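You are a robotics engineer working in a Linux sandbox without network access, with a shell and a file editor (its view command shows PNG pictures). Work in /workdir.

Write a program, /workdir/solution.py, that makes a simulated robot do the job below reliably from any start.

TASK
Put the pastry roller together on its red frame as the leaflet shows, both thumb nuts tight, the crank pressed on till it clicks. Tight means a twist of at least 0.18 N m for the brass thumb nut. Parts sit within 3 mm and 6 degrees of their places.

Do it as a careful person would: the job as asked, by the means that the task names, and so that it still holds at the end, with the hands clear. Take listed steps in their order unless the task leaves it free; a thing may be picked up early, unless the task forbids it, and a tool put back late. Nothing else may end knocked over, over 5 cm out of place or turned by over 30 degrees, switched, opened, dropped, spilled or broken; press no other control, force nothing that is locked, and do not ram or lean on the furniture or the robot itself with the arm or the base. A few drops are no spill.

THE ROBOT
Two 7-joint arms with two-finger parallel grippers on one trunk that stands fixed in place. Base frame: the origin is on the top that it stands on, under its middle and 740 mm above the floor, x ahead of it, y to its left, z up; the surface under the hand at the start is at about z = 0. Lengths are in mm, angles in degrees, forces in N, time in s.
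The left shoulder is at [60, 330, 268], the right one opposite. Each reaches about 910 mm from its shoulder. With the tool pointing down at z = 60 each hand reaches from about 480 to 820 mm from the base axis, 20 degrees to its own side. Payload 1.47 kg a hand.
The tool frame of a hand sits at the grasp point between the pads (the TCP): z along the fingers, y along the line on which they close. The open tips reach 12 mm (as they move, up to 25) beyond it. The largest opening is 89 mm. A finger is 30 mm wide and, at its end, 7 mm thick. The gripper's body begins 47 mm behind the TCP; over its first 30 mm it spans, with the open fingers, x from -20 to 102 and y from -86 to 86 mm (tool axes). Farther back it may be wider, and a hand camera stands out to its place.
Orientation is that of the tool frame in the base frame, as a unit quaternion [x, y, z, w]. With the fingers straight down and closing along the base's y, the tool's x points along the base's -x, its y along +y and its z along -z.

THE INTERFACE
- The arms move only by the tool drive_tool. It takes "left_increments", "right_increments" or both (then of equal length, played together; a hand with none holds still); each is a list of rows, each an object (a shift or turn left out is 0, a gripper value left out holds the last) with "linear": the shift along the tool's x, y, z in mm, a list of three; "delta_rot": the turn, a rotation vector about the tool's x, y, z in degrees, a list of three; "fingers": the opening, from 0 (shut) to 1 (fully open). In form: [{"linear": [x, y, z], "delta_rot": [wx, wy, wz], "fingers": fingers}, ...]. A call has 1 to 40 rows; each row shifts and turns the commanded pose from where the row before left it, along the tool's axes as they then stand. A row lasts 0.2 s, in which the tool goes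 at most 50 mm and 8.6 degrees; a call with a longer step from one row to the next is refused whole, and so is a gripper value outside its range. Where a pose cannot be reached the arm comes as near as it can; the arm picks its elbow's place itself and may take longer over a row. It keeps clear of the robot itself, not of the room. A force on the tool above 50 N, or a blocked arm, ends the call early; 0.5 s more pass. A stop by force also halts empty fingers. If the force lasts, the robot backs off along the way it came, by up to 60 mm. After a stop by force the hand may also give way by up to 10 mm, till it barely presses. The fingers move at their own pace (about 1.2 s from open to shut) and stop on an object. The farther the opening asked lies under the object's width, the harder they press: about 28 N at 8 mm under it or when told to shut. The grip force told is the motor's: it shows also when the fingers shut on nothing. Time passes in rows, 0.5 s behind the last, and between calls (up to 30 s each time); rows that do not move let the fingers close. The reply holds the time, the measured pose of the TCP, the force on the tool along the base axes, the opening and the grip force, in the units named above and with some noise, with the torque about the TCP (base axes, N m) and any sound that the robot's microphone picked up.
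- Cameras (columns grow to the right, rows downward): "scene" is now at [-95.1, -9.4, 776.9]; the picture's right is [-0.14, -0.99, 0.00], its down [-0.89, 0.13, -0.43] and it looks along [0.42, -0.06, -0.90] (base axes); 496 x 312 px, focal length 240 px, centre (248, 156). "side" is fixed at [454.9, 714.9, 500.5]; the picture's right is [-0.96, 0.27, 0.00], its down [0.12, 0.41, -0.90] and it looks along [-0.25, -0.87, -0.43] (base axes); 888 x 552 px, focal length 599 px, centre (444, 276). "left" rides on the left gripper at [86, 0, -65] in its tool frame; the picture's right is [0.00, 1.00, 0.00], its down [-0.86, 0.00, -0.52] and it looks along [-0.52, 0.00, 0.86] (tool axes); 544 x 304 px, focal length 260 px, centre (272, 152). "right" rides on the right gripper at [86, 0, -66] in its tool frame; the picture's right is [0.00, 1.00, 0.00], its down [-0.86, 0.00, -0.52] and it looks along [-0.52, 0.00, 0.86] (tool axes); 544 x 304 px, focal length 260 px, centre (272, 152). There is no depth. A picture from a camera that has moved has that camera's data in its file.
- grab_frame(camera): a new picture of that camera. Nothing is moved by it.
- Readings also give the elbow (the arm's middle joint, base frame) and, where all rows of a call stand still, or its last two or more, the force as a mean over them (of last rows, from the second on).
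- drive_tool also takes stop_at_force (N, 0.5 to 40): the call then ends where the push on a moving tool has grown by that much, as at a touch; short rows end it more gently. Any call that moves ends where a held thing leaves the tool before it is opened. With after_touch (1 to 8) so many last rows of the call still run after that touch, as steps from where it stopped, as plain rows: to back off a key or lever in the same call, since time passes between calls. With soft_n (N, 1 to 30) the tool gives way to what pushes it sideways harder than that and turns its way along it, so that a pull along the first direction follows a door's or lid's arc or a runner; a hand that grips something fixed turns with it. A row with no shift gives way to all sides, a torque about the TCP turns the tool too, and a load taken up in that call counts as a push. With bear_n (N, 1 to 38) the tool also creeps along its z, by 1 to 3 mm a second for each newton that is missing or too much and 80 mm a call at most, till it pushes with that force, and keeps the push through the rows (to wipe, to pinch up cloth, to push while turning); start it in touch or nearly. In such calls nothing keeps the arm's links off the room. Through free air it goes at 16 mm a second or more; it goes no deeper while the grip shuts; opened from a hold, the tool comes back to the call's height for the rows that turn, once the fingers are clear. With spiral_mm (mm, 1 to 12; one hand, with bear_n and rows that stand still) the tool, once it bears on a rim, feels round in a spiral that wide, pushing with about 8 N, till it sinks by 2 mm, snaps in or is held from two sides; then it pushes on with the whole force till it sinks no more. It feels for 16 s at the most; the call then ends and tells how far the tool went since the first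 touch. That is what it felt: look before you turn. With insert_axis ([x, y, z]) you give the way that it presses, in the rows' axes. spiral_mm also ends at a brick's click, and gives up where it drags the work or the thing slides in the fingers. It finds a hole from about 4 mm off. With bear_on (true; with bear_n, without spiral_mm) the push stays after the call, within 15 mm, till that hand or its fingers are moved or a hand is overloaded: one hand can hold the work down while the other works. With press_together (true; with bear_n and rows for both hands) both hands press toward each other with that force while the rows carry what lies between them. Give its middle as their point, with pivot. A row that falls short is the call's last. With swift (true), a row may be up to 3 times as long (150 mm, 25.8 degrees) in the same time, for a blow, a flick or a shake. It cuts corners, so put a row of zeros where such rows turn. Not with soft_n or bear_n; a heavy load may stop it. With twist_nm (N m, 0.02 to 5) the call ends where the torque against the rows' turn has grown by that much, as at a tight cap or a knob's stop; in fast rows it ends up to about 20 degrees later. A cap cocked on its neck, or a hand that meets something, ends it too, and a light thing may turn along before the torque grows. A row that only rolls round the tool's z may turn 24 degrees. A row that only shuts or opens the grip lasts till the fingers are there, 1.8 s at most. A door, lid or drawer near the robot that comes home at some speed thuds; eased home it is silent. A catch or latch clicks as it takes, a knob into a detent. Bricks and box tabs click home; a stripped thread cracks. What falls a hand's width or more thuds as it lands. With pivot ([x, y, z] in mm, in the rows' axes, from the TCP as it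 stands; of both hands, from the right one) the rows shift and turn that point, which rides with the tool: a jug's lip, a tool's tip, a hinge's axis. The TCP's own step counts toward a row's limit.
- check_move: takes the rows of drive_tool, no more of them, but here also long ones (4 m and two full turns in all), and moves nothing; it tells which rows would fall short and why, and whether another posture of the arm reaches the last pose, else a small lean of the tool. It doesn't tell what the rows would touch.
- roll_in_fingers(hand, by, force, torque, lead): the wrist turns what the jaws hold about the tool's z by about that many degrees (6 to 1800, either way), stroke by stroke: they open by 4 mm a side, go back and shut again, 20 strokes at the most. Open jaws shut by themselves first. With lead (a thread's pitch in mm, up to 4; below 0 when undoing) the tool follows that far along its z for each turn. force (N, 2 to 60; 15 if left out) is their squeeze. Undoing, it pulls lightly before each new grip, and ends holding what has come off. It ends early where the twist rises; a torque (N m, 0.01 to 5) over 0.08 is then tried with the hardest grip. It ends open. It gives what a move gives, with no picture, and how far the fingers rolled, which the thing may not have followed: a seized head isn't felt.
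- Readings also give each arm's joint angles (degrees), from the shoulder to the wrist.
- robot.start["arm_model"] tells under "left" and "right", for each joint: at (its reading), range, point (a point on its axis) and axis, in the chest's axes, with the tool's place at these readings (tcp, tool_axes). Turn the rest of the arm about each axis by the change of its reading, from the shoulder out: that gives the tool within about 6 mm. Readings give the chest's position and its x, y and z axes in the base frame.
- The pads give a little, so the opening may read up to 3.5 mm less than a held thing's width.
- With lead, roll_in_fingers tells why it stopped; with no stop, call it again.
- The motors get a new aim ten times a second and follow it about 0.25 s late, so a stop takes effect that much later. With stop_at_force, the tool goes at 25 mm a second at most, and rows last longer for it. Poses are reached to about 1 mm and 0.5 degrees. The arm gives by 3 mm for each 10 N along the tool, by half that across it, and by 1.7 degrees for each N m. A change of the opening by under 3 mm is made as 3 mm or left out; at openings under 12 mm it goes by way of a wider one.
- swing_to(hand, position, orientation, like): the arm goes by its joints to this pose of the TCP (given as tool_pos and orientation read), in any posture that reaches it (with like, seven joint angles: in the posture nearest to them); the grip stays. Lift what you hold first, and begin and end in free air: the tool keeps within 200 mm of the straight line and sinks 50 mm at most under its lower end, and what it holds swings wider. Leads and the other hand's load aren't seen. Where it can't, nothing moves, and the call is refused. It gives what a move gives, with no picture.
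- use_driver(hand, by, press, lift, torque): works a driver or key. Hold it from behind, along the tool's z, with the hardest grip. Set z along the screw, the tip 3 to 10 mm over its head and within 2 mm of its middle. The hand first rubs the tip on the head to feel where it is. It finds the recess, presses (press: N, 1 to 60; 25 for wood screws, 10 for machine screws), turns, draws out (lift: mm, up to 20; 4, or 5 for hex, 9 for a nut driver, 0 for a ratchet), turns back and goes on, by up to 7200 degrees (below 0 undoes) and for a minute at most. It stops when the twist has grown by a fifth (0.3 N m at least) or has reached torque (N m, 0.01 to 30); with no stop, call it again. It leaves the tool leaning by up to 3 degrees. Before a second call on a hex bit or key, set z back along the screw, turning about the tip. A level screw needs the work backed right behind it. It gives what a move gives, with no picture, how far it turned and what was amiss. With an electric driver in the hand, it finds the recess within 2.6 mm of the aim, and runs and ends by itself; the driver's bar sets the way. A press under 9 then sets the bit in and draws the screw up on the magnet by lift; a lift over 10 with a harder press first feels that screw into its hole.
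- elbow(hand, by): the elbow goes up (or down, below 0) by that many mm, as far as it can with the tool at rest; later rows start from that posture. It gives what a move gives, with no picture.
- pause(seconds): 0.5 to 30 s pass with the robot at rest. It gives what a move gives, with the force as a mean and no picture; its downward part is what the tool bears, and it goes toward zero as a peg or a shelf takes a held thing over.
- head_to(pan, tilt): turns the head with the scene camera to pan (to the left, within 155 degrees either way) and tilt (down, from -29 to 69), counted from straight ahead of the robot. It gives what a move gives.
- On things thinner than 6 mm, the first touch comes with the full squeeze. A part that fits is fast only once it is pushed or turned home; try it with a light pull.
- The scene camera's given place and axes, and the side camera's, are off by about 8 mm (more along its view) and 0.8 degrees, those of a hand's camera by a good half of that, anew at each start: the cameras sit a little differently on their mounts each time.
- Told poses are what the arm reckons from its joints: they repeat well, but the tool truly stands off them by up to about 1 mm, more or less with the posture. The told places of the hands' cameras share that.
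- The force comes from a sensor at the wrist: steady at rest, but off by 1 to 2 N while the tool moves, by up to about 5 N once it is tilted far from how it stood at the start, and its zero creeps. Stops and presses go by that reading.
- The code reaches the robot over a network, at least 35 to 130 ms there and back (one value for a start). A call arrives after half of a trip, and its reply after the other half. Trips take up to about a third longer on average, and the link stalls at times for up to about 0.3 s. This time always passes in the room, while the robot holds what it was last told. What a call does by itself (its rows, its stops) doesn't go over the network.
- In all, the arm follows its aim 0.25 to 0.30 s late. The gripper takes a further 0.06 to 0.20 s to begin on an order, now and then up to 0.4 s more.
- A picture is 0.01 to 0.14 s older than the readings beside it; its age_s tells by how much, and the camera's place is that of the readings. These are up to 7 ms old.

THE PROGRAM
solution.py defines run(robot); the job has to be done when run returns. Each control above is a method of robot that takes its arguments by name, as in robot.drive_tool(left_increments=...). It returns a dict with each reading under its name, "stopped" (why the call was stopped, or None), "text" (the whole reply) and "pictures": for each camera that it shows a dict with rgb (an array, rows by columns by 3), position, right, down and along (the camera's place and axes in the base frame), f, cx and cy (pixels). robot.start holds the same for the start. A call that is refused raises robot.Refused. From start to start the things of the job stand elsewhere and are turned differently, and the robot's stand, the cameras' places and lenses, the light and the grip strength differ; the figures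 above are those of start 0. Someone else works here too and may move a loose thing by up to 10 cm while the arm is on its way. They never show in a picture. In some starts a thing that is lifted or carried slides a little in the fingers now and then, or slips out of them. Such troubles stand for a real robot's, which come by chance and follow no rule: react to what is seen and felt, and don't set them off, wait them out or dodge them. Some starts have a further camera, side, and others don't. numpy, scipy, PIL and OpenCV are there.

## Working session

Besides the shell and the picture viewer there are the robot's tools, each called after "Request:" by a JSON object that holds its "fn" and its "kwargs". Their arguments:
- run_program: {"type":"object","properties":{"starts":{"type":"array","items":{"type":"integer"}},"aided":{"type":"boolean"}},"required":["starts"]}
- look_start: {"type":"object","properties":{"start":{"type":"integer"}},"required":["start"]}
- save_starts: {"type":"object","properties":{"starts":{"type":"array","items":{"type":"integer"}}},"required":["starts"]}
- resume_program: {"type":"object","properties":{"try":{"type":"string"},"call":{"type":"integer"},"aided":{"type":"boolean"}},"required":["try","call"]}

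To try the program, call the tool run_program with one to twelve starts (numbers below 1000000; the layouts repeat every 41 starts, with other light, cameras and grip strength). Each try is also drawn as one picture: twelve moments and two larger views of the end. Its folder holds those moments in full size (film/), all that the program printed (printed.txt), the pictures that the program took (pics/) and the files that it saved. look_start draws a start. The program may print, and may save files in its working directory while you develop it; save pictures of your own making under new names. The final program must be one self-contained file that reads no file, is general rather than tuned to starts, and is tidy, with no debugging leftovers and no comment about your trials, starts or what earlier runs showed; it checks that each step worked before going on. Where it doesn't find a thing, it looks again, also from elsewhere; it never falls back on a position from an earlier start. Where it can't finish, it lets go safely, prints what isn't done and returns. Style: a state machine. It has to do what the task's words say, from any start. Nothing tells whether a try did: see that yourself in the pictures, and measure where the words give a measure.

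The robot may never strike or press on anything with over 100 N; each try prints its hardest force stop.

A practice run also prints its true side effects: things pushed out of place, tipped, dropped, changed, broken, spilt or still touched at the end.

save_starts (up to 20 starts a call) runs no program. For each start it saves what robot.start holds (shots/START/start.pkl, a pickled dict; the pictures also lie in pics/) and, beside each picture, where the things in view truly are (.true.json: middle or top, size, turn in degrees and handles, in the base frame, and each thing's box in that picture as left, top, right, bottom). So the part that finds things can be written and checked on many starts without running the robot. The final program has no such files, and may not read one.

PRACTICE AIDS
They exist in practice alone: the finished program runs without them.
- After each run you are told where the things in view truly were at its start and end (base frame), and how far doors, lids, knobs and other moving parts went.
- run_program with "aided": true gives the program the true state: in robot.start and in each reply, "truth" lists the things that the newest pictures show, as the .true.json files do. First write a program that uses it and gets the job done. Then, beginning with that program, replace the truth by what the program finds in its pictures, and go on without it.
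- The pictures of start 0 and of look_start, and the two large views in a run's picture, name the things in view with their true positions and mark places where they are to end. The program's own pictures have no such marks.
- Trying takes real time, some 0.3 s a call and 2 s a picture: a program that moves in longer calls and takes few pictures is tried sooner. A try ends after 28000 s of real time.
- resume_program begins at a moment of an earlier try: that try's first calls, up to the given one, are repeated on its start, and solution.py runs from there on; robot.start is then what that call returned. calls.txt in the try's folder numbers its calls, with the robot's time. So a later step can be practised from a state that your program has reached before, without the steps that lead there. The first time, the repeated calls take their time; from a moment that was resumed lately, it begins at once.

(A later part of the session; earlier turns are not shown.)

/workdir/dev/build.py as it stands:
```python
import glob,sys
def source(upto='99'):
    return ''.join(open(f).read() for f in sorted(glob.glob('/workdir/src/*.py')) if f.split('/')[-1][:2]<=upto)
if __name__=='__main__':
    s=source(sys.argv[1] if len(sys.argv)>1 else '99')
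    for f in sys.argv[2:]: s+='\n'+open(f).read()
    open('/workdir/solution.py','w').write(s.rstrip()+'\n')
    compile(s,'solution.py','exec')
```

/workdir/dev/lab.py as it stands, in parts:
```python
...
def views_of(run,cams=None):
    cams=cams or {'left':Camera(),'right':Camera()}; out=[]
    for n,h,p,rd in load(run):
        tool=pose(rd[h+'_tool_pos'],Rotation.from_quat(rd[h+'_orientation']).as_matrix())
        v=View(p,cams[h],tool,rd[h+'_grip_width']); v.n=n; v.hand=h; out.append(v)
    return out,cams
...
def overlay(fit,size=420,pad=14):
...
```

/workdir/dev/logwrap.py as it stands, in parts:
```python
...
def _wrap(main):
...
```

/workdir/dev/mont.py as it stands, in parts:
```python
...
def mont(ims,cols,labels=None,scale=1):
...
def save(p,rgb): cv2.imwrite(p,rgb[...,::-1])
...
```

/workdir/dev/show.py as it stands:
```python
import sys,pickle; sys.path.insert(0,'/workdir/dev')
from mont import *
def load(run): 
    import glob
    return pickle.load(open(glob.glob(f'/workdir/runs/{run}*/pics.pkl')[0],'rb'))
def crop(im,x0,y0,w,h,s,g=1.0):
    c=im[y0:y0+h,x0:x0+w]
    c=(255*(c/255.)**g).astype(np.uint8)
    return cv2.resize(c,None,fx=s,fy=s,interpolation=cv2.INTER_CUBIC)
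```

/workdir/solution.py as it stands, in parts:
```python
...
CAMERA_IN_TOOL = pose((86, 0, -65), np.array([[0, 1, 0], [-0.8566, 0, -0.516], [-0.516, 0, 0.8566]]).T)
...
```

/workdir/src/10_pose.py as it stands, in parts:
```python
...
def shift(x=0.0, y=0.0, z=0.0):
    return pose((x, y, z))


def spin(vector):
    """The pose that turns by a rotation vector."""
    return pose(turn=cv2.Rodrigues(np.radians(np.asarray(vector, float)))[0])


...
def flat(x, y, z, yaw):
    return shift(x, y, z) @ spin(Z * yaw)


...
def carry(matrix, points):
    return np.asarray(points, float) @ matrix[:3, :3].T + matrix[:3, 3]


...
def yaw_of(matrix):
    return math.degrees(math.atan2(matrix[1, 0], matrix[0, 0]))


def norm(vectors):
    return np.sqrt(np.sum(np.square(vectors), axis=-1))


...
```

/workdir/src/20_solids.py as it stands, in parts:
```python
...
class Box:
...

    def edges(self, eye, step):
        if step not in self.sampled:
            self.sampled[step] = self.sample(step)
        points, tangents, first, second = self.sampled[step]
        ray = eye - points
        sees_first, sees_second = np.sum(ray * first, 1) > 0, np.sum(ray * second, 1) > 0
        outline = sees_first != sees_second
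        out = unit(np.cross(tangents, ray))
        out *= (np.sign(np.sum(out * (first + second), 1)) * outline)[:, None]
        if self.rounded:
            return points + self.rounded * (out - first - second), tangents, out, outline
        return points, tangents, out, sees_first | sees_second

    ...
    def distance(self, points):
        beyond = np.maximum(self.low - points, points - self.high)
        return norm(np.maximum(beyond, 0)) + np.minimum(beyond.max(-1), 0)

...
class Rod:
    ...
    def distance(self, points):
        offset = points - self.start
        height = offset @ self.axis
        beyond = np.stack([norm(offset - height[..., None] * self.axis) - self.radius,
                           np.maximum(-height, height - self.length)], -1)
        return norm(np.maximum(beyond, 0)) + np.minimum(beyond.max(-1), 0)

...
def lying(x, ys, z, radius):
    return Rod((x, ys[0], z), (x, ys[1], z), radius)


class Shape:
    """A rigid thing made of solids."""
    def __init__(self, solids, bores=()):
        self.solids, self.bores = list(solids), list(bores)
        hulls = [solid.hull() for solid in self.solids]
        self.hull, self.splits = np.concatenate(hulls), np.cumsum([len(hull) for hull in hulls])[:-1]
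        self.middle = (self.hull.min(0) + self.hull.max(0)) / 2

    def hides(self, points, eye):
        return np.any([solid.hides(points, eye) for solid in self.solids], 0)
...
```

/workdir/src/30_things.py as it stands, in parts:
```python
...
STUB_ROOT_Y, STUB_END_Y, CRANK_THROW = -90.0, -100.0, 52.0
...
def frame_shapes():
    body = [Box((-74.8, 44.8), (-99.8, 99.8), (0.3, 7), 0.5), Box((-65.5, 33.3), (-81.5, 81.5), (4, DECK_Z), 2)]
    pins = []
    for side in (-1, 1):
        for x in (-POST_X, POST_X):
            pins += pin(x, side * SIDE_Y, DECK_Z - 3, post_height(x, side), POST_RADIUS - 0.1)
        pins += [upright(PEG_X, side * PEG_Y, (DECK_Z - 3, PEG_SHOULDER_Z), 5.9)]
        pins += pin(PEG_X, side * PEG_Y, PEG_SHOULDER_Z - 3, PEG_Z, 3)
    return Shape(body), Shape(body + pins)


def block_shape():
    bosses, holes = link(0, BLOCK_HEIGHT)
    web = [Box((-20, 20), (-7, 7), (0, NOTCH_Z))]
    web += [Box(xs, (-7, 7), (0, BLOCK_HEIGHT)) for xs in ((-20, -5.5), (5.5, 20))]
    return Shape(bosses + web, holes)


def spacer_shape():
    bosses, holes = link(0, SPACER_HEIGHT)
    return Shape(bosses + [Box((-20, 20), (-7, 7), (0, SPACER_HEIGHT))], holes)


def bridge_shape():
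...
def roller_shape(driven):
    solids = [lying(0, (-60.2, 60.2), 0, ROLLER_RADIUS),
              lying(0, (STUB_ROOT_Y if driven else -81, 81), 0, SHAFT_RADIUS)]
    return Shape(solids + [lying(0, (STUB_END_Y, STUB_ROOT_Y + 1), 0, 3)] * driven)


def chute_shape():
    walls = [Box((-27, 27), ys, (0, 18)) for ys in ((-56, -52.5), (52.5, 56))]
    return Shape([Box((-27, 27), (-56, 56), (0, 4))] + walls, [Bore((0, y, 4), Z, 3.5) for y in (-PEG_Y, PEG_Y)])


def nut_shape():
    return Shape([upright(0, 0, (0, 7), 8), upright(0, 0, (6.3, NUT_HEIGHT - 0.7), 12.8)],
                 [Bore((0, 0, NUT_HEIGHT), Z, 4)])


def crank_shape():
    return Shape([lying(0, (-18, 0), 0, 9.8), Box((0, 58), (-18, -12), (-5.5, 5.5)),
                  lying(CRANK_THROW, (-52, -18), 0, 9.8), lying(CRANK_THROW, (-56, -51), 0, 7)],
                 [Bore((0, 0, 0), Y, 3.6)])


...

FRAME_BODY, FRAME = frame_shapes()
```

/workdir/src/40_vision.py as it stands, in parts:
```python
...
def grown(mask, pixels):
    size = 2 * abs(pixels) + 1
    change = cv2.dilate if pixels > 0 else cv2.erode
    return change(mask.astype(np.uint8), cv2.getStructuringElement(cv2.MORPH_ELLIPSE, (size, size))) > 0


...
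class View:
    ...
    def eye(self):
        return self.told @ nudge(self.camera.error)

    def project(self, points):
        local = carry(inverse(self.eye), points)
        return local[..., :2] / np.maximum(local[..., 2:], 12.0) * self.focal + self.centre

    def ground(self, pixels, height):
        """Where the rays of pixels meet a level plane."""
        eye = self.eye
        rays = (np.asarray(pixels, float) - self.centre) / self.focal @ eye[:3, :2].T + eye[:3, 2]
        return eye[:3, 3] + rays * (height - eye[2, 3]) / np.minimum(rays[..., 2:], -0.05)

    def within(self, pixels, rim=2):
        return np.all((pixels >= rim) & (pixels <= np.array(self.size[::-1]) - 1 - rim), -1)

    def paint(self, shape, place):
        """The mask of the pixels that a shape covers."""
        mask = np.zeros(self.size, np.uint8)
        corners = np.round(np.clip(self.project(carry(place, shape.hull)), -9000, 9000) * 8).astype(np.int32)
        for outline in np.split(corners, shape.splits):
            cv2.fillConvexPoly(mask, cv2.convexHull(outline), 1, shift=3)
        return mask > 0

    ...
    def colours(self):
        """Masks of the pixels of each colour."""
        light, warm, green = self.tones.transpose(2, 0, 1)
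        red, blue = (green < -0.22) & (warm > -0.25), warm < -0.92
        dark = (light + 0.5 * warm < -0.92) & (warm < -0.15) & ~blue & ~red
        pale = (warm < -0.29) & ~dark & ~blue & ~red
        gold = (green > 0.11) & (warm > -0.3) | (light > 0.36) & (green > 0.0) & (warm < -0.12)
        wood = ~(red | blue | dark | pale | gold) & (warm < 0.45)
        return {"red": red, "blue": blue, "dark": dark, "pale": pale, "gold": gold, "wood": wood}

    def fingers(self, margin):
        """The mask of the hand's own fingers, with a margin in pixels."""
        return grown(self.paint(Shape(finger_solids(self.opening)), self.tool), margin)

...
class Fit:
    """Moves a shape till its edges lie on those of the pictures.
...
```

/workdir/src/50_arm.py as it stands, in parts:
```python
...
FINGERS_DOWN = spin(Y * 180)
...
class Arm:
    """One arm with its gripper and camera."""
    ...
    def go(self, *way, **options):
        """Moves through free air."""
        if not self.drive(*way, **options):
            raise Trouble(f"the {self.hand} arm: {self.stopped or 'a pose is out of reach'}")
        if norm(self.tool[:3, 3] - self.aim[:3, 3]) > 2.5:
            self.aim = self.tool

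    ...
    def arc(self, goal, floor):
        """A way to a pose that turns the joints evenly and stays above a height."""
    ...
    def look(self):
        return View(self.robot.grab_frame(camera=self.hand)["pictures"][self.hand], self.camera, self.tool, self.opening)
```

View /workdir/pics/a.png

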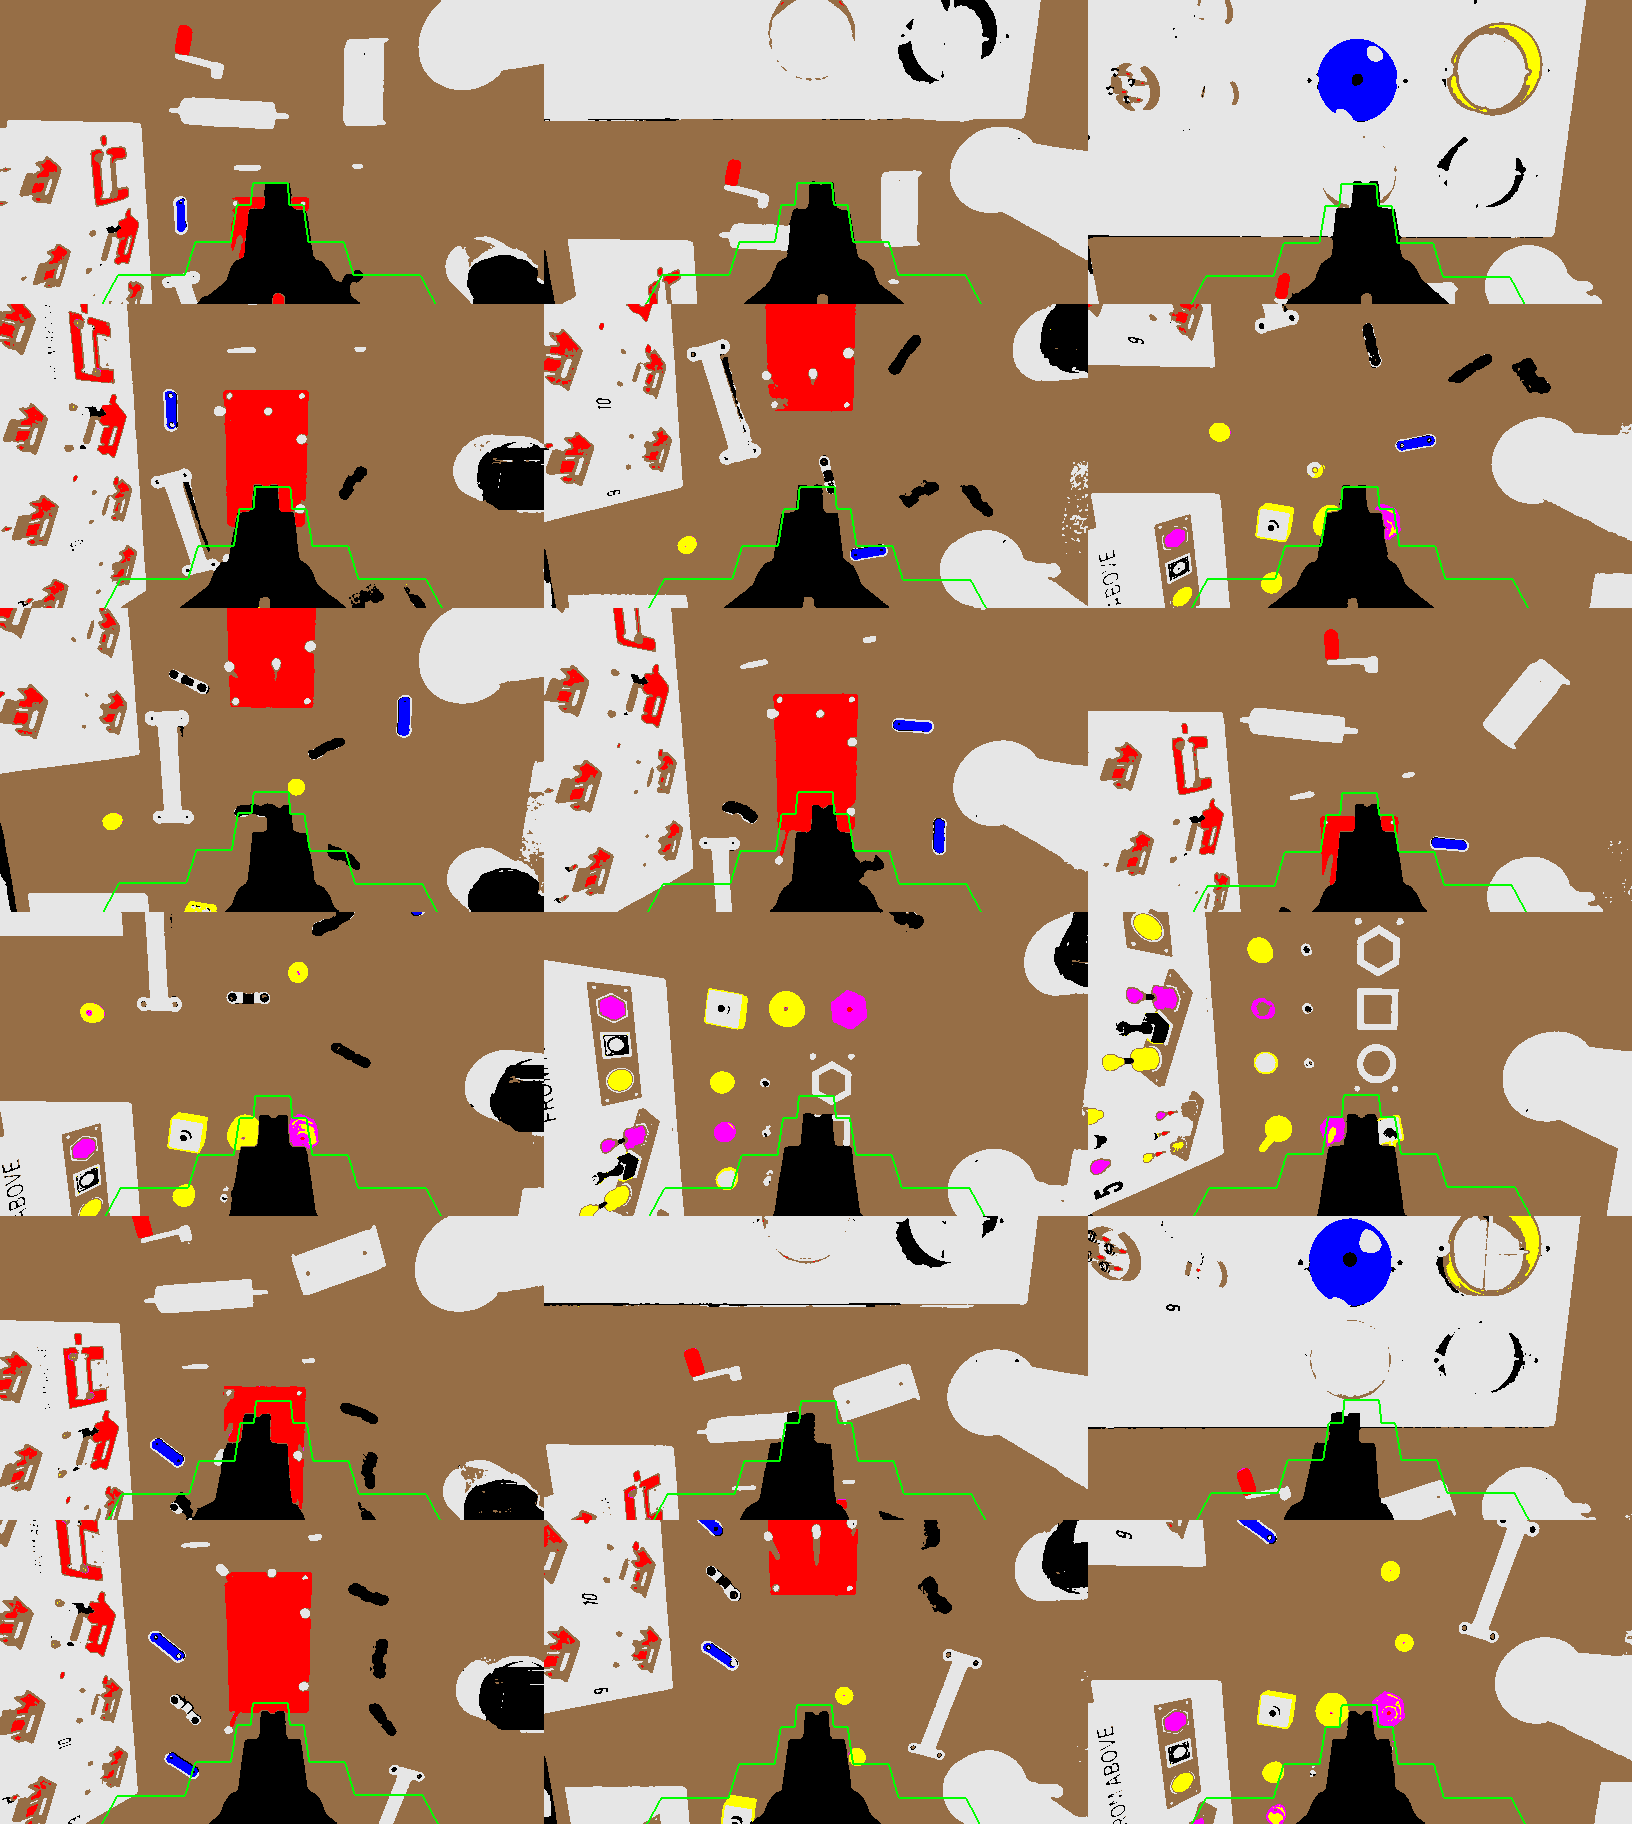

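```bash
cd /workdir && python3 - <<'E'
p='/workdir/src/40_vision.py'; s=open(p).read()
s=s.replace("""        dark = (light + 0.5 * warm < -0.92) & (warm < -0.15) & ~blue & ~red
        pale = (warm < -0.29) & ~dark & ~blue & ~red
""","""        dark = (light < -0.3) & (warm < -0.2) & (light + 2 * warm < -1.05) & ~blue & ~red
        pale = (warm < -0.27) & (light > -0.75) & ~blue & ~red
""")
open(p,'w').write(s)
p='/workdir/src/30_things.py'; s=open(p).read()
s=s.replace("FRAME_BODY, FRAME = frame_shapes()\n",'''class Kind:
    """A kind of thing.

    It is told by the colour of its mark, which is all of it or some of it.  Its rests are the
    ways it can lie on a top, the right way up first.  Its twins are the turns after which it
    looks the same.  A pinch is a point in it, the line on which the jaws close and its width there.
    """

    def __init__(self, name, shape, colour, pinches=(), mark=None, toppled=(), twins=(Z * 180,)):
        self.name, self.shape, self.colour, self.pinches, self.mark = name, shape, colour, pinches, mark or shape
        turned = [np.eye(4)] + [spin(vector) for vector in toppled]
        self.rests = [shift(z=-carry(turn, shape.hull)[:, 2].min()) @ turn for turn in turned]
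        self.twins = [np.eye(4)] + [spin(vector) for vector in twins]


FRAME_BODY, FRAME_SHAPE = frame_shapes()
FRAME = Kind("frame", FRAME_SHAPE, "red", mark=FRAME_BODY, twins=())
BLOCK = Kind("bearing block", block_shape(), "dark", [((0, 0, 15), Y, 14), ((0, 0, 15), X, 55.8)],
             toppled=(X * 90, X * 180))
SPACER = Kind("spacer", spacer_shape(), "blue", [((0, 0, 4.5), Y, 14), ((0, 0, 4.5), X, 55.8)], toppled=(X * 90,))
DRIVE_ROLLER = Kind("wooden roller", roller_shape(True), "pale", [((0, y, 0), X, 36) for y in (0, -12, 12)],
                    mark=Shape([lying(0, (STUB_END_Y, -61), 0, 3.5), lying(0, (61, 81), 0, 3.5)]), twins=())
TOP_ROLLER = Kind("white roller", roller_shape(False), "pale", [((0, y, 0), X, 36) for y in (0, -12, 12)])
BRIDGE = Kind("bridge", bridge_shape(), "pale", [((0, y, 20), X, 21.2) for y in (0, -18, 18)], toppled=(Y * 180,))
NUT = Kind("thumb nut", nut_shape(), "gold", [((0, 0, 12), Y, 25.6)], toppled=(Y * 90, Y * 180),
           twins=[Z * angle for angle in range(30, 360, 30)])
CHUTE = Kind("chute", chute_shape(), "pale", [((0, 54.25, 11), Y, 3.5), ((0, 0, 2), X, 54)], toppled=(Y * 90, Y * 180))
CRANK = Kind("crank", crank_shape(), "red", [((26, -15, 0), Y, 6), ((CRANK_THROW, -37, 0), X, 19.6)],
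             mark=Shape(crank_shape().solids[2:]), toppled=(X * 180,), twins=())
''')
open(p,'w').write(s)
E
cat > src/45_find.py <<'E'


# ---------------------------------------------------------------- finding things

ON_TOP = np.array([8.0, 8.0, 0.7, 0.0, 0.0, 12.0])


class Blob:
    """Pixels of one colour that hang together."""

    def __init__(self, view, pixels, height):
        self.view, self.pixels = view, pixels
        points = view.ground(pixels, height)
        self.spot = points.mean(0)
        spread, axes = np.linalg.eigh(np.cov(points[:, :2].T))
        self.length, self.yaw = math.sqrt(12 * spread[1]), math.degrees(math.atan2(axes[1, 1], axes[0, 1]))

    def overlap(self, mark, place, clear):
        """Slides a mark over the blob; gives how alike they are and the mark's new place."""
        view, height = self.view, carry(place, mark.middle)[2]
        for again in (True, False):
            painted = view.paint(mark, place)
            showing = painted & clear
            moments = cv2.moments(showing.view(np.uint8))
            if moments["m00"] < 0.55 * np.count_nonzero(painted) + 1:
                return 0.0, place
            if again:
                centres = [self.pixels.mean(0), np.array([moments["m10"], moments["m01"]]) / moments["m00"]]
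                place = shift(*np.subtract(*view.ground(centres, height))) @ place
        common = np.count_nonzero(showing[self.pixels[:, 1], self.pixels[:, 0]])
        return common / (moments["m00"] + len(self.pixels) - common), place


def blobs(view, kind, clear, level):
    """The blobs of a kind's colour that are about as large as its mark."""
    mask = view.colours[kind.colour]
    mask = grown(grown(mask, 1), -1) & clear
    count, labels, stats, _ = cv2.connectedComponentsWithStats(mask.view(np.uint8))
    height, found = level + carry(kind.rests[0], kind.mark.middle)[2], []
    for k in np.flatnonzero(stats[1:, cv2.CC_STAT_AREA] >= 10) + 1:
        piece = (labels == k).view(np.uint8)
        cv2.drawContours(piece, cv2.findContours(piece, cv2.RETR_EXTERNAL, cv2.CHAIN_APPROX_SIMPLE)[0], -1, 1, -1)
        found.append(Blob(view, cv2.findNonZero(piece)[:, 0], height))
    if kind is DRIVE_ROLLER:
        ends = [blob for blob in found if blob.length < 60]
        return [Blob(view, np.vstack([one.pixels, two.pixels]), height) for one, two in itertools.combinations(ends, 2)
                if 130 < norm(one.spot - two.spot) < 172]
    size = np.ptp(kind.mark.hull, axis=0).max()
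    return [blob for blob in found if 0.55 * size < blob.length < 1.6 * size]


def guesses(view, kind, rests, level=0.0, wanted=None):
    """Places where a thing of a kind may lie, judging by the blobs of one view."""
    clear, found = ~view.fingers(3 if view.camera.calibrated else 14), []
    for blob, rest in itertools.product(blobs(view, kind, clear, level), rests):
        if wanted is not None and not wanted(blob.spot):
            continue

        def tried(yaw):
            place = flat(0, 0, level, yaw) @ rest
            place[:2, 3] += (blob.spot - carry(place, kind.mark.middle))[:2]
            return blob.overlap(kind.mark, place, clear) + (yaw,)

        extent = np.ptp(carry(rest, kind.mark.hull), axis=0)
        first = blob.yaw - 90 * (extent[1] > extent[0])
        best = max(map(tried, first + np.array([0, 25, -25, 55, -55, 90])), key=lambda trial: trial[0])
        if best[0] < 0.3:
            continue
        for step in (12, 5, 2):
            best = max([best, tried(best[2] - step), tried(best[2] + step)], key=lambda trial: trial[0])
        both_ways = len(kind.twins) == 1 or not np.allclose(np.abs(rest[2, 2]), 1)
        found += [trial[:2] for trial in [best] + [tried(best[2] + 180)] * both_ways if trial[0] > 0.38]
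    return found


class Sighting:
    """A thing fitted to views from a guess, and how well they bear it out."""

    def __init__(self, kind, guess, views, slack=ON_TOP, others=(), **options):
        self.kind = kind
        self.fit = Fit(kind.shape, guess, views, slack, others=others, **options)
        self.place = self.fit.place
        self.spot = carry(self.place, kind.shape.middle)
        inside, beside = np.zeros(2), np.zeros(2)
        for view in views:
            clear = ~view.fingers(3)
            for other, at in others:
                if norm(carry(at, other.middle) - view.eye[:3, 3]) < norm(self.spot - view.eye[:3, 3]):
                    clear &= ~view.paint(other, at)
            whole, colour = view.paint(kind.shape, self.place), view.colours[kind.colour]
            core, rim = grown(view.paint(kind.mark, self.place), -1), grown(whole, 5) & ~grown(whole, 2)
            inside += np.count_nonzero(core & clear & colour), np.count_nonzero(core & clear)
            beside += np.count_nonzero(rim & clear & colour), np.count_nonzero(rim & clear)
        self.filled, self.spilt = inside[0] / (inside[1] + 3), beside[0] / (beside[1] + 3)
        self.merit = (0.8 * self.fit.support + 0.2 * self.fit.detail) * min(1.0, self.filled / 0.7) * (1 - self.spilt)


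def showing(views, shape, place):
    """The views that hold most of a shape."""
    return [view for view in views if view.within(view.project(carry(place, shape.hull))).mean() > 0.6]


def search(kind, views, rests, level=0.0, wanted=None, others=()):
    """Sightings of a kind of thing at different spots, the best first."""
    first = [Sighting(kind, guess, [view], others=others, reaches=(5, 3, 1.5))
             for view in views for _, guess in guesses(view, kind, rests, level, wanted)]
    kept = []
    for sighting in sorted(first, key=lambda found: -found.merit):
        if sighting.merit > 0.25 and sum(norm(sighting.spot - other.spot) < 30 for other in kept) < 3:
            kept.append(sighting)
    found = []
    for sighting in kept:
        fitting = [view for view in showing(views, kind.shape, sighting.place) if view.camera.calibrated]
        found.append(Sighting(kind, sighting.place, fitting, others=others) if fitting else sighting)
    found.sort(key=lambda sighting: -sighting.merit)
    return [one for k, one in enumerate(found) if all(norm(one.spot - two.spot) > 22 for two in found[:k])]
E
python3 - <<'E'
exec(open('/workdir/dev/lab.py').read())
ims=[]
for s in (1,3,4):
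    V,c=views_of(f'009_start{s}')
    t=time.time(); S=search(FRAME,V,FRAME.rests); print(s,time.time()-t,[(x.place[:3,3],round(yaw_of(x.place),1),round(x.merit,2)) for x in S])
    F=S[0].place
    vs=showing(V,FRAME.shape,F)
    f=Fit(FRAME.shape,F,vs,(20,20,0,0,0,5),reaches=(9,6,4,2.5,1.5,1.5),cameras=list(c.values()))
    print(f.place[:3,3],yaw_of(f.place),f.support,f.detail,[x.error for x in c.values()],len(vs))
    for x in c.values(): x.calibrated=True
    ims+=overlay(f)
    for k in (BLOCK,SPACER,DRIVE_ROLLER,TOP_ROLLER,BRIDGE,NUT,CHUTE,CRANK):
        t=time.time(); S=search(k,V,k.rests[:1])
        print('  ',k.name,'%.1fs'%(time.time()-t),' | '.join(f'({x.spot[0]:.0f},{x.spot[1]:.0f}) m{x.merit:.2f} s{x.fit.support:.2f} d{x.fit.detail:.2f} f{x.filled:.2f} sp{x.spilt:.2f}' for x in S[:6]))
save('/workdir/pics/a.png',mont(ims,4))
E
```

```text
1 0.23722457885742188 [(array([313.7 ,   2.03,  -1.02]), -179.7, np.float64(0.51)), (array([344.37, -32.77,  -1.26]), -0.1, np.float64(0.49))]
[313.89   3.32  -1.02] 179.079247504092 0.8585918683753743 0.22193315148180412 [array([  0.  ,   0.5 , -12.61,  -0.08,  -0.03,  -0.02]), array([0., 0., 0., 0., 0., 0.])] 1
   bearing block 0.5s (207,16) m0.74 s0.77 d0.69 f0.69 sp0.00 | (175,201) m0.71 s0.77 d0.54 f0.69 sp0.00 | (306,174) m0.70 s0.71 d0.69 f0.80 sp0.00 | (88,210) m0.58 s0.56 d0.69 f0.69 sp0.00 | (600,494) m0.46 s0.57 d0.60 f0.61 sp0.06 | (742,-339) m0.35 s0.58 d0.00 f0.93 sp0.23
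   spacer 0.1s (239,301) m0.90 s0.95 d0.71 f0.85 sp0.00 | (465,-86) m0.32 s0.49 d0.55 f0.50 sp0.10
   wooden roller 0.2s 
   white roller 0.3s (377,-234) m0.69 s0.75 d0.48 f0.99 sp0.00 | (450,61) m0.27 s0.33 d0.34 f0.75 sp0.19 | (634,391) m0.25 s0.51 d0.34 f0.99 sp0.46
   bridge 0.4s (447,78) m0.67 s0.77 d0.65 f0.93 sp0.10 | (631,382) m0.22 s0.35 d0.18 f0.78 sp0.30
   thumb nut 0.1s (600,541) m0.67 s0.74 d0.52 f0.83 sp0.04 | (519,285) m0.57 s0.56 d0.63 f0.93 sp0.00 | (375,417) m0.44 s0.54 d0.44 f0.90 sp0.15
   chute 0.3s (192,-274) m0.89 s0.94 d0.65 f1.00 sp0.00 | (-84,556) m0.45 s0.59 d0.40 f0.83 sp0.18 | (758,-318) m0.32 s0.34 d0.27 f0.69 sp0.00 | (661,404) m0.29 s0.49 d0.44 f0.93 sp0.40 | (462,60) m0.23 s0.32 d0.38 f0.58 sp0.16
   crank 0.5s (414,-315) m0.58 s0.62 d0.41 f0.92 sp0.00 | (571,-76) m0.18 s0.33 d0.21 f0.52 sp0.24 | (535,-30) m0.16 s0.36 d0.29 f0.40 sp0.18 | (305,-89) m0.13 s0.27 d0.39 f0.68 sp0.53 | (578,-195) m0.08 s0.21 d0.23 f0.29 sp0.05 | (657,81) m0.08 s0.28 d0.25 f0.23 sp0.08
3 0.22152137756347656 [(array([ 306.71, -368.56,   -1.31]), -179.8, np.float64(0.48)), (array([ 336.28, -334.63,   -1.28]), -0.0, np.float64(0.37))]
[ 312.37 -368.5    -1.31] -179.74810594218437 0.6237574412302497 0.30463684884867503 [array([0., 0., 0., 0., 0., 0.]), array([  0.04,   0.63, -14.88,  -0.41,  -1.13,  -0.19])] 1
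   bearing block 0.5s (351,-111) m0.63 s0.67 d0.59 f0.81 sp0.03 | (437,-287) m0.57 s0.65 d0.49 f0.66 sp0.02 | (251,-198) m0.52 s0.58 d0.49 f0.66 sp0.02 | (216,-37) m0.46 s0.68 d0.60 f0.50 sp0.03 | (615,310) m0.27 s0.41 d0.40 f0.49 sp0.07 | (615,271) m0.21 s0.42 d0.40 f0.45 sp0.21
   spacer 0.1s (139,-242) m0.66 s0.73 d0.38 f0.87 sp0.00 | (189,-408) m0.56 s0.57 d0.51 f0.84 sp0.00
   wooden roller 0.4s (338,-506) m0.32 s0.40 d0.30 f0.60 sp0.03 | (579,-617) m0.08 s0.12 d0.27 f0.51 sp0.27
   white roller 0.2s (411,-589) m0.50 s0.58 d0.23 f0.99 sp0.02 | (644,61) m0.13 s0.35 d0.28 f0.95 sp0.60 | (589,-210) m0.04 s0.18 d0.03 f0.87 sp0.70
   bridge 0.3s (475,-170) m0.47 s0.60 d0.27 f0.84 sp0.11
   thumb nut 0.4s (286,-145) m0.56 s0.57 d0.58 f0.78 sp0.02 | (565,-93) m0.54 s0.58 d0.66 f0.73 sp0.10 | (714,398) m0.45 s0.47 d0.38 f0.78 sp0.00 | (452,172) m0.39 s0.47 d0.34 f0.95 sp0.12 | (620,309) m0.36 s0.60 d0.44 f0.52 sp0.15 | (595,141) m0.27 s0.51 d0.43 f0.40 sp0.05
   chute 0.2s (98,-616) m0.89 s0.94 d0.70 f0.98 sp0.00 | (790,62) m0.49 s0.90 d0.20 f0.45 sp0.00 | (603,-221) m0.03 s0.20 d0.20 f0.83 sp0.83 | (666,76) m0.03 s0.14 d0.19 f0.88 sp0.78
   crank 0.2s (339,-689) m0.67 s0.74 d0.38 f0.93 sp0.00
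4 0.12432265281677246 [(array([309.32, -64.02,  -1.8 ]), 179.9, np.float64(0.57))]
[307.63 -59.9   -1.8 ] -179.86275785225408 0.8201227241537884 0.4344739680822422 [array([-2.86,  2.34, -7.74,  0.37,  0.61, -0.08]), array([ 2.85, -2.07, -1.53,  0.41,  0.85, -0.01])] 2
   bearing block 0.5s (191,-127) m0.94 s0.96 d0.86 f0.73 sp0.00 | (439,30) m0.90 s0.93 d0.91 f0.68 sp0.00 | (170,-42) m0.82 s0.96 d0.91 f0.61 sp0.00 | (161,44) m0.81 s0.89 d0.81 f0.65 sp0.00 | (646,-713) m0.38 s0.64 d0.61 f0.43 sp0.02 | (584,438) m0.38 s0.47 d0.58 f0.58 sp0.08
   spacer 0.2s (456,125) m0.92 s0.94 d0.88 f0.74 sp0.00 | (468,-57) m0.84 s0.86 d0.78 f0.81 sp0.00
   wooden roller 0.3s (345,-194) m0.69 s0.76 d0.42 f0.82 sp0.00
   white roller 0.3s (399,-284) m0.82 s0.90 d0.49 f0.99 sp0.00 | (-73,223) m0.39 s0.58 d0.14 f0.86 sp0.20
   bridge 0.4s (139,194) m0.82 s0.80 d0.91 f0.83 sp0.00
   thumb nut 0.1s (257,276) m0.86 s0.89 d0.74 f0.96 sp0.00 | (279,181) m0.82 s0.84 d0.74 f0.95 sp0.00 | (587,489) m0.75 s0.79 d0.57 f0.92 sp0.00 | (450,472) m0.63 s0.76 d0.13 f0.99 sp0.00
   chute 0.3s (227,-331) m0.91 s0.91 d0.94 f0.98 sp0.00 | (-92,539) m0.78 s0.90 d0.30 f0.88 sp0.00 | (-92,239) m0.42 s0.58 d0.09 f0.85 sp0.14 | (412,-277) m0.24 s0.28 d0.27 f0.70 sp0.13 | (601,145) m0.11 s0.35 d0.35 f0.87 sp0.69
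   crank 0.4s (455,-373) m0.86 s0.85 d0.91 f0.98 sp0.00 | (508,-373) m0.36 s0.40 d0.23 f0.85 sp0.00 | (565,-150) m0.21 s0.40 d0.27 f0.47 sp0.14 | (677,-3) m0.03 s0.29 d0.22 f0.10 sp0.08
```

```bash
cd /workdir && python3 - <<'E'
p='/workdir/src/20_solids.py'; s=open(p).read()
s=s.replace('''        self.middle = (self.hull.min(0) + self.hull.max(0)) / 2
''','''        self.middle = (self.hull.min(0) + self.hull.max(0)) / 2
        self.corners = np.array(list(itertools.product(*zip(self.hull.min(0), self.middle, self.hull.max(0)))))
''')
s=s.replace('''    def edges(self, eye, step):
        """Points, tangents''','''    def cloud(self, step):
        """Points that lie a step apart on the solids' surfaces."""
        clouds = []
        for solid in self.solids:
            hull = solid.hull()
            lines = [np.linspace(low, high, 1 + math.ceil((high - low) / step))
                     for low, high in zip(hull.min(0), hull.max(0))]
            points = np.stack(np.meshgrid(*lines), -1).reshape(-1, 3)
            clouds += [points[np.abs(solid.distance(points) + 0.4 * step) < 0.6 * step], hull]
        return np.concatenate(clouds)

    def edges(self, eye, step):
        """Points, tangents''')
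open(p,'w').write(s)
p='/workdir/src/45_find.py'; s=open(p).read()
s=s.replace("carry(place, shape.hull))).mean() > 0.6]","carry(place, shape.corners))).mean() > 0.5]").replace("self.filled / 0.7","self.filled / 0.55")
s+='''

def calibrate(rough, views):
    """Fits the frame and the cameras' mounts together; gives the frame's sighting."""
    cameras = [camera for camera in {view.camera for view in views} if sum(view.camera is camera for view in views) > 1]
    slack = (30, 30, 0, 0, 0, 8)
    body = Fit(FRAME_BODY, rough, views, slack, reaches=(12, 9, 6, 4, 2.5), cameras=cameras).place
    both_ways = [body @ shift(*FRAME_BODY.middle) @ spin(Z * yaw) @ shift(*-FRAME_BODY.middle) for yaw in (0, 180)]
    pins = [Fit(FRAME_PINS, place, views, (1, 1, 1, 0, 0, 0.3), reaches=(3, 2, 1.5)) for place in both_ways]
    place = both_ways[np.argmax([fit.support for fit in pins])]
    for camera in cameras:
        camera.calibrated = True
    return Sighting(FRAME, place, views, slack, reaches=(4, 2.5, 1.5, 1.5, 1.5), cameras=cameras, margin=4)
'''
open(p,'w').write(s)
p='/workdir/src/30_things.py'; s=open(p).read()
s=s.replace("return Shape(body), Shape(body + pins)","return Shape(body), Shape(pins)")
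s=s.replace('''FRAME_BODY, FRAME_SHAPE = frame_shapes()
FRAME = Kind("frame", FRAME_SHAPE, "red"''','''FRAME_BODY, FRAME_PINS = frame_shapes()
FRAME = Kind("frame", Shape(FRAME_BODY.solids + FRAME_PINS.solids), "red"''')
open(p,'w').write(s)
E
cat > dev/e_survey.py <<'E'
def viewpoint(target, yaw, tilt, distance):
    turn = spin(Z * yaw) @ spin(Y * tilt) @ FINGERS_DOWN
    return shift(*target) @ turn @ shift(*(distance * np.array([0.34, 0, -0.94]) - CAMERA_IN_TOOL[:3, 3]))
def main(robot):
    A=L,R=Arm(robot,'left'),Arm(robot,'right')
    def park(arm):
        s=1 if arm.hand=='left' else -1
        arm.go(*arm.arc(flat(300,s*700,320,180+s*58)@FINGERS_DOWN,300))
    views=[]
    def see(arm,T,floor=260):
        arm.go(*arm.arc(T,floor),opening=0,rest=1); views.append(arm.look()); views[-1].tones
    see(L,viewpoint((320,260,0),90,20,370))
    for y in (-240,-420,-600): see(R,viewpoint((320,y,0),90,20,370))
    for y in (90,-80): see(L,viewpoint((320,y,0),90,20,370))
    S=search(FRAME,views,FRAME.rests); F=S[0]
    print([(x.spot,x.merit) for x in S])
    for arm in A:
        c=[]
        for yaw in (90,180,-90,0):
            for tilt in (0,-15,-30):
                T=viewpoint((*F.spot[:2],40),yaw,tilt,285-2*tilt)
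                st=arm.kinematics.best(T)[1]
                if st<3: c.append((arm.kinematics.best(T)[0][6],yaw,tilt,st,T)); break
        c=sorted(sorted(c,key=lambda r:r[3]+0.01*abs(r[2]))[:3],key=lambda r:r[0])
        if c and abs(c[0][0]-arm.joints[6])>abs(c[-1][0]-arm.joints[6]): c=c[::-1]
        for r in c:
            print(arm.hand,r[:4]); see(arm,r[4],230)
        park(arm)
    s=calibrate(F.place,showing(views,FRAME.shape,F.place))
    print(s.place[:3,3],yaw_of(s.place),s.merit,L.camera.error,R.camera.error)
run=_wrap(main)
E
python3 dev/build.py 99 dev/logwrap.py dev/e_survey.py
```

```text
(no output)
```

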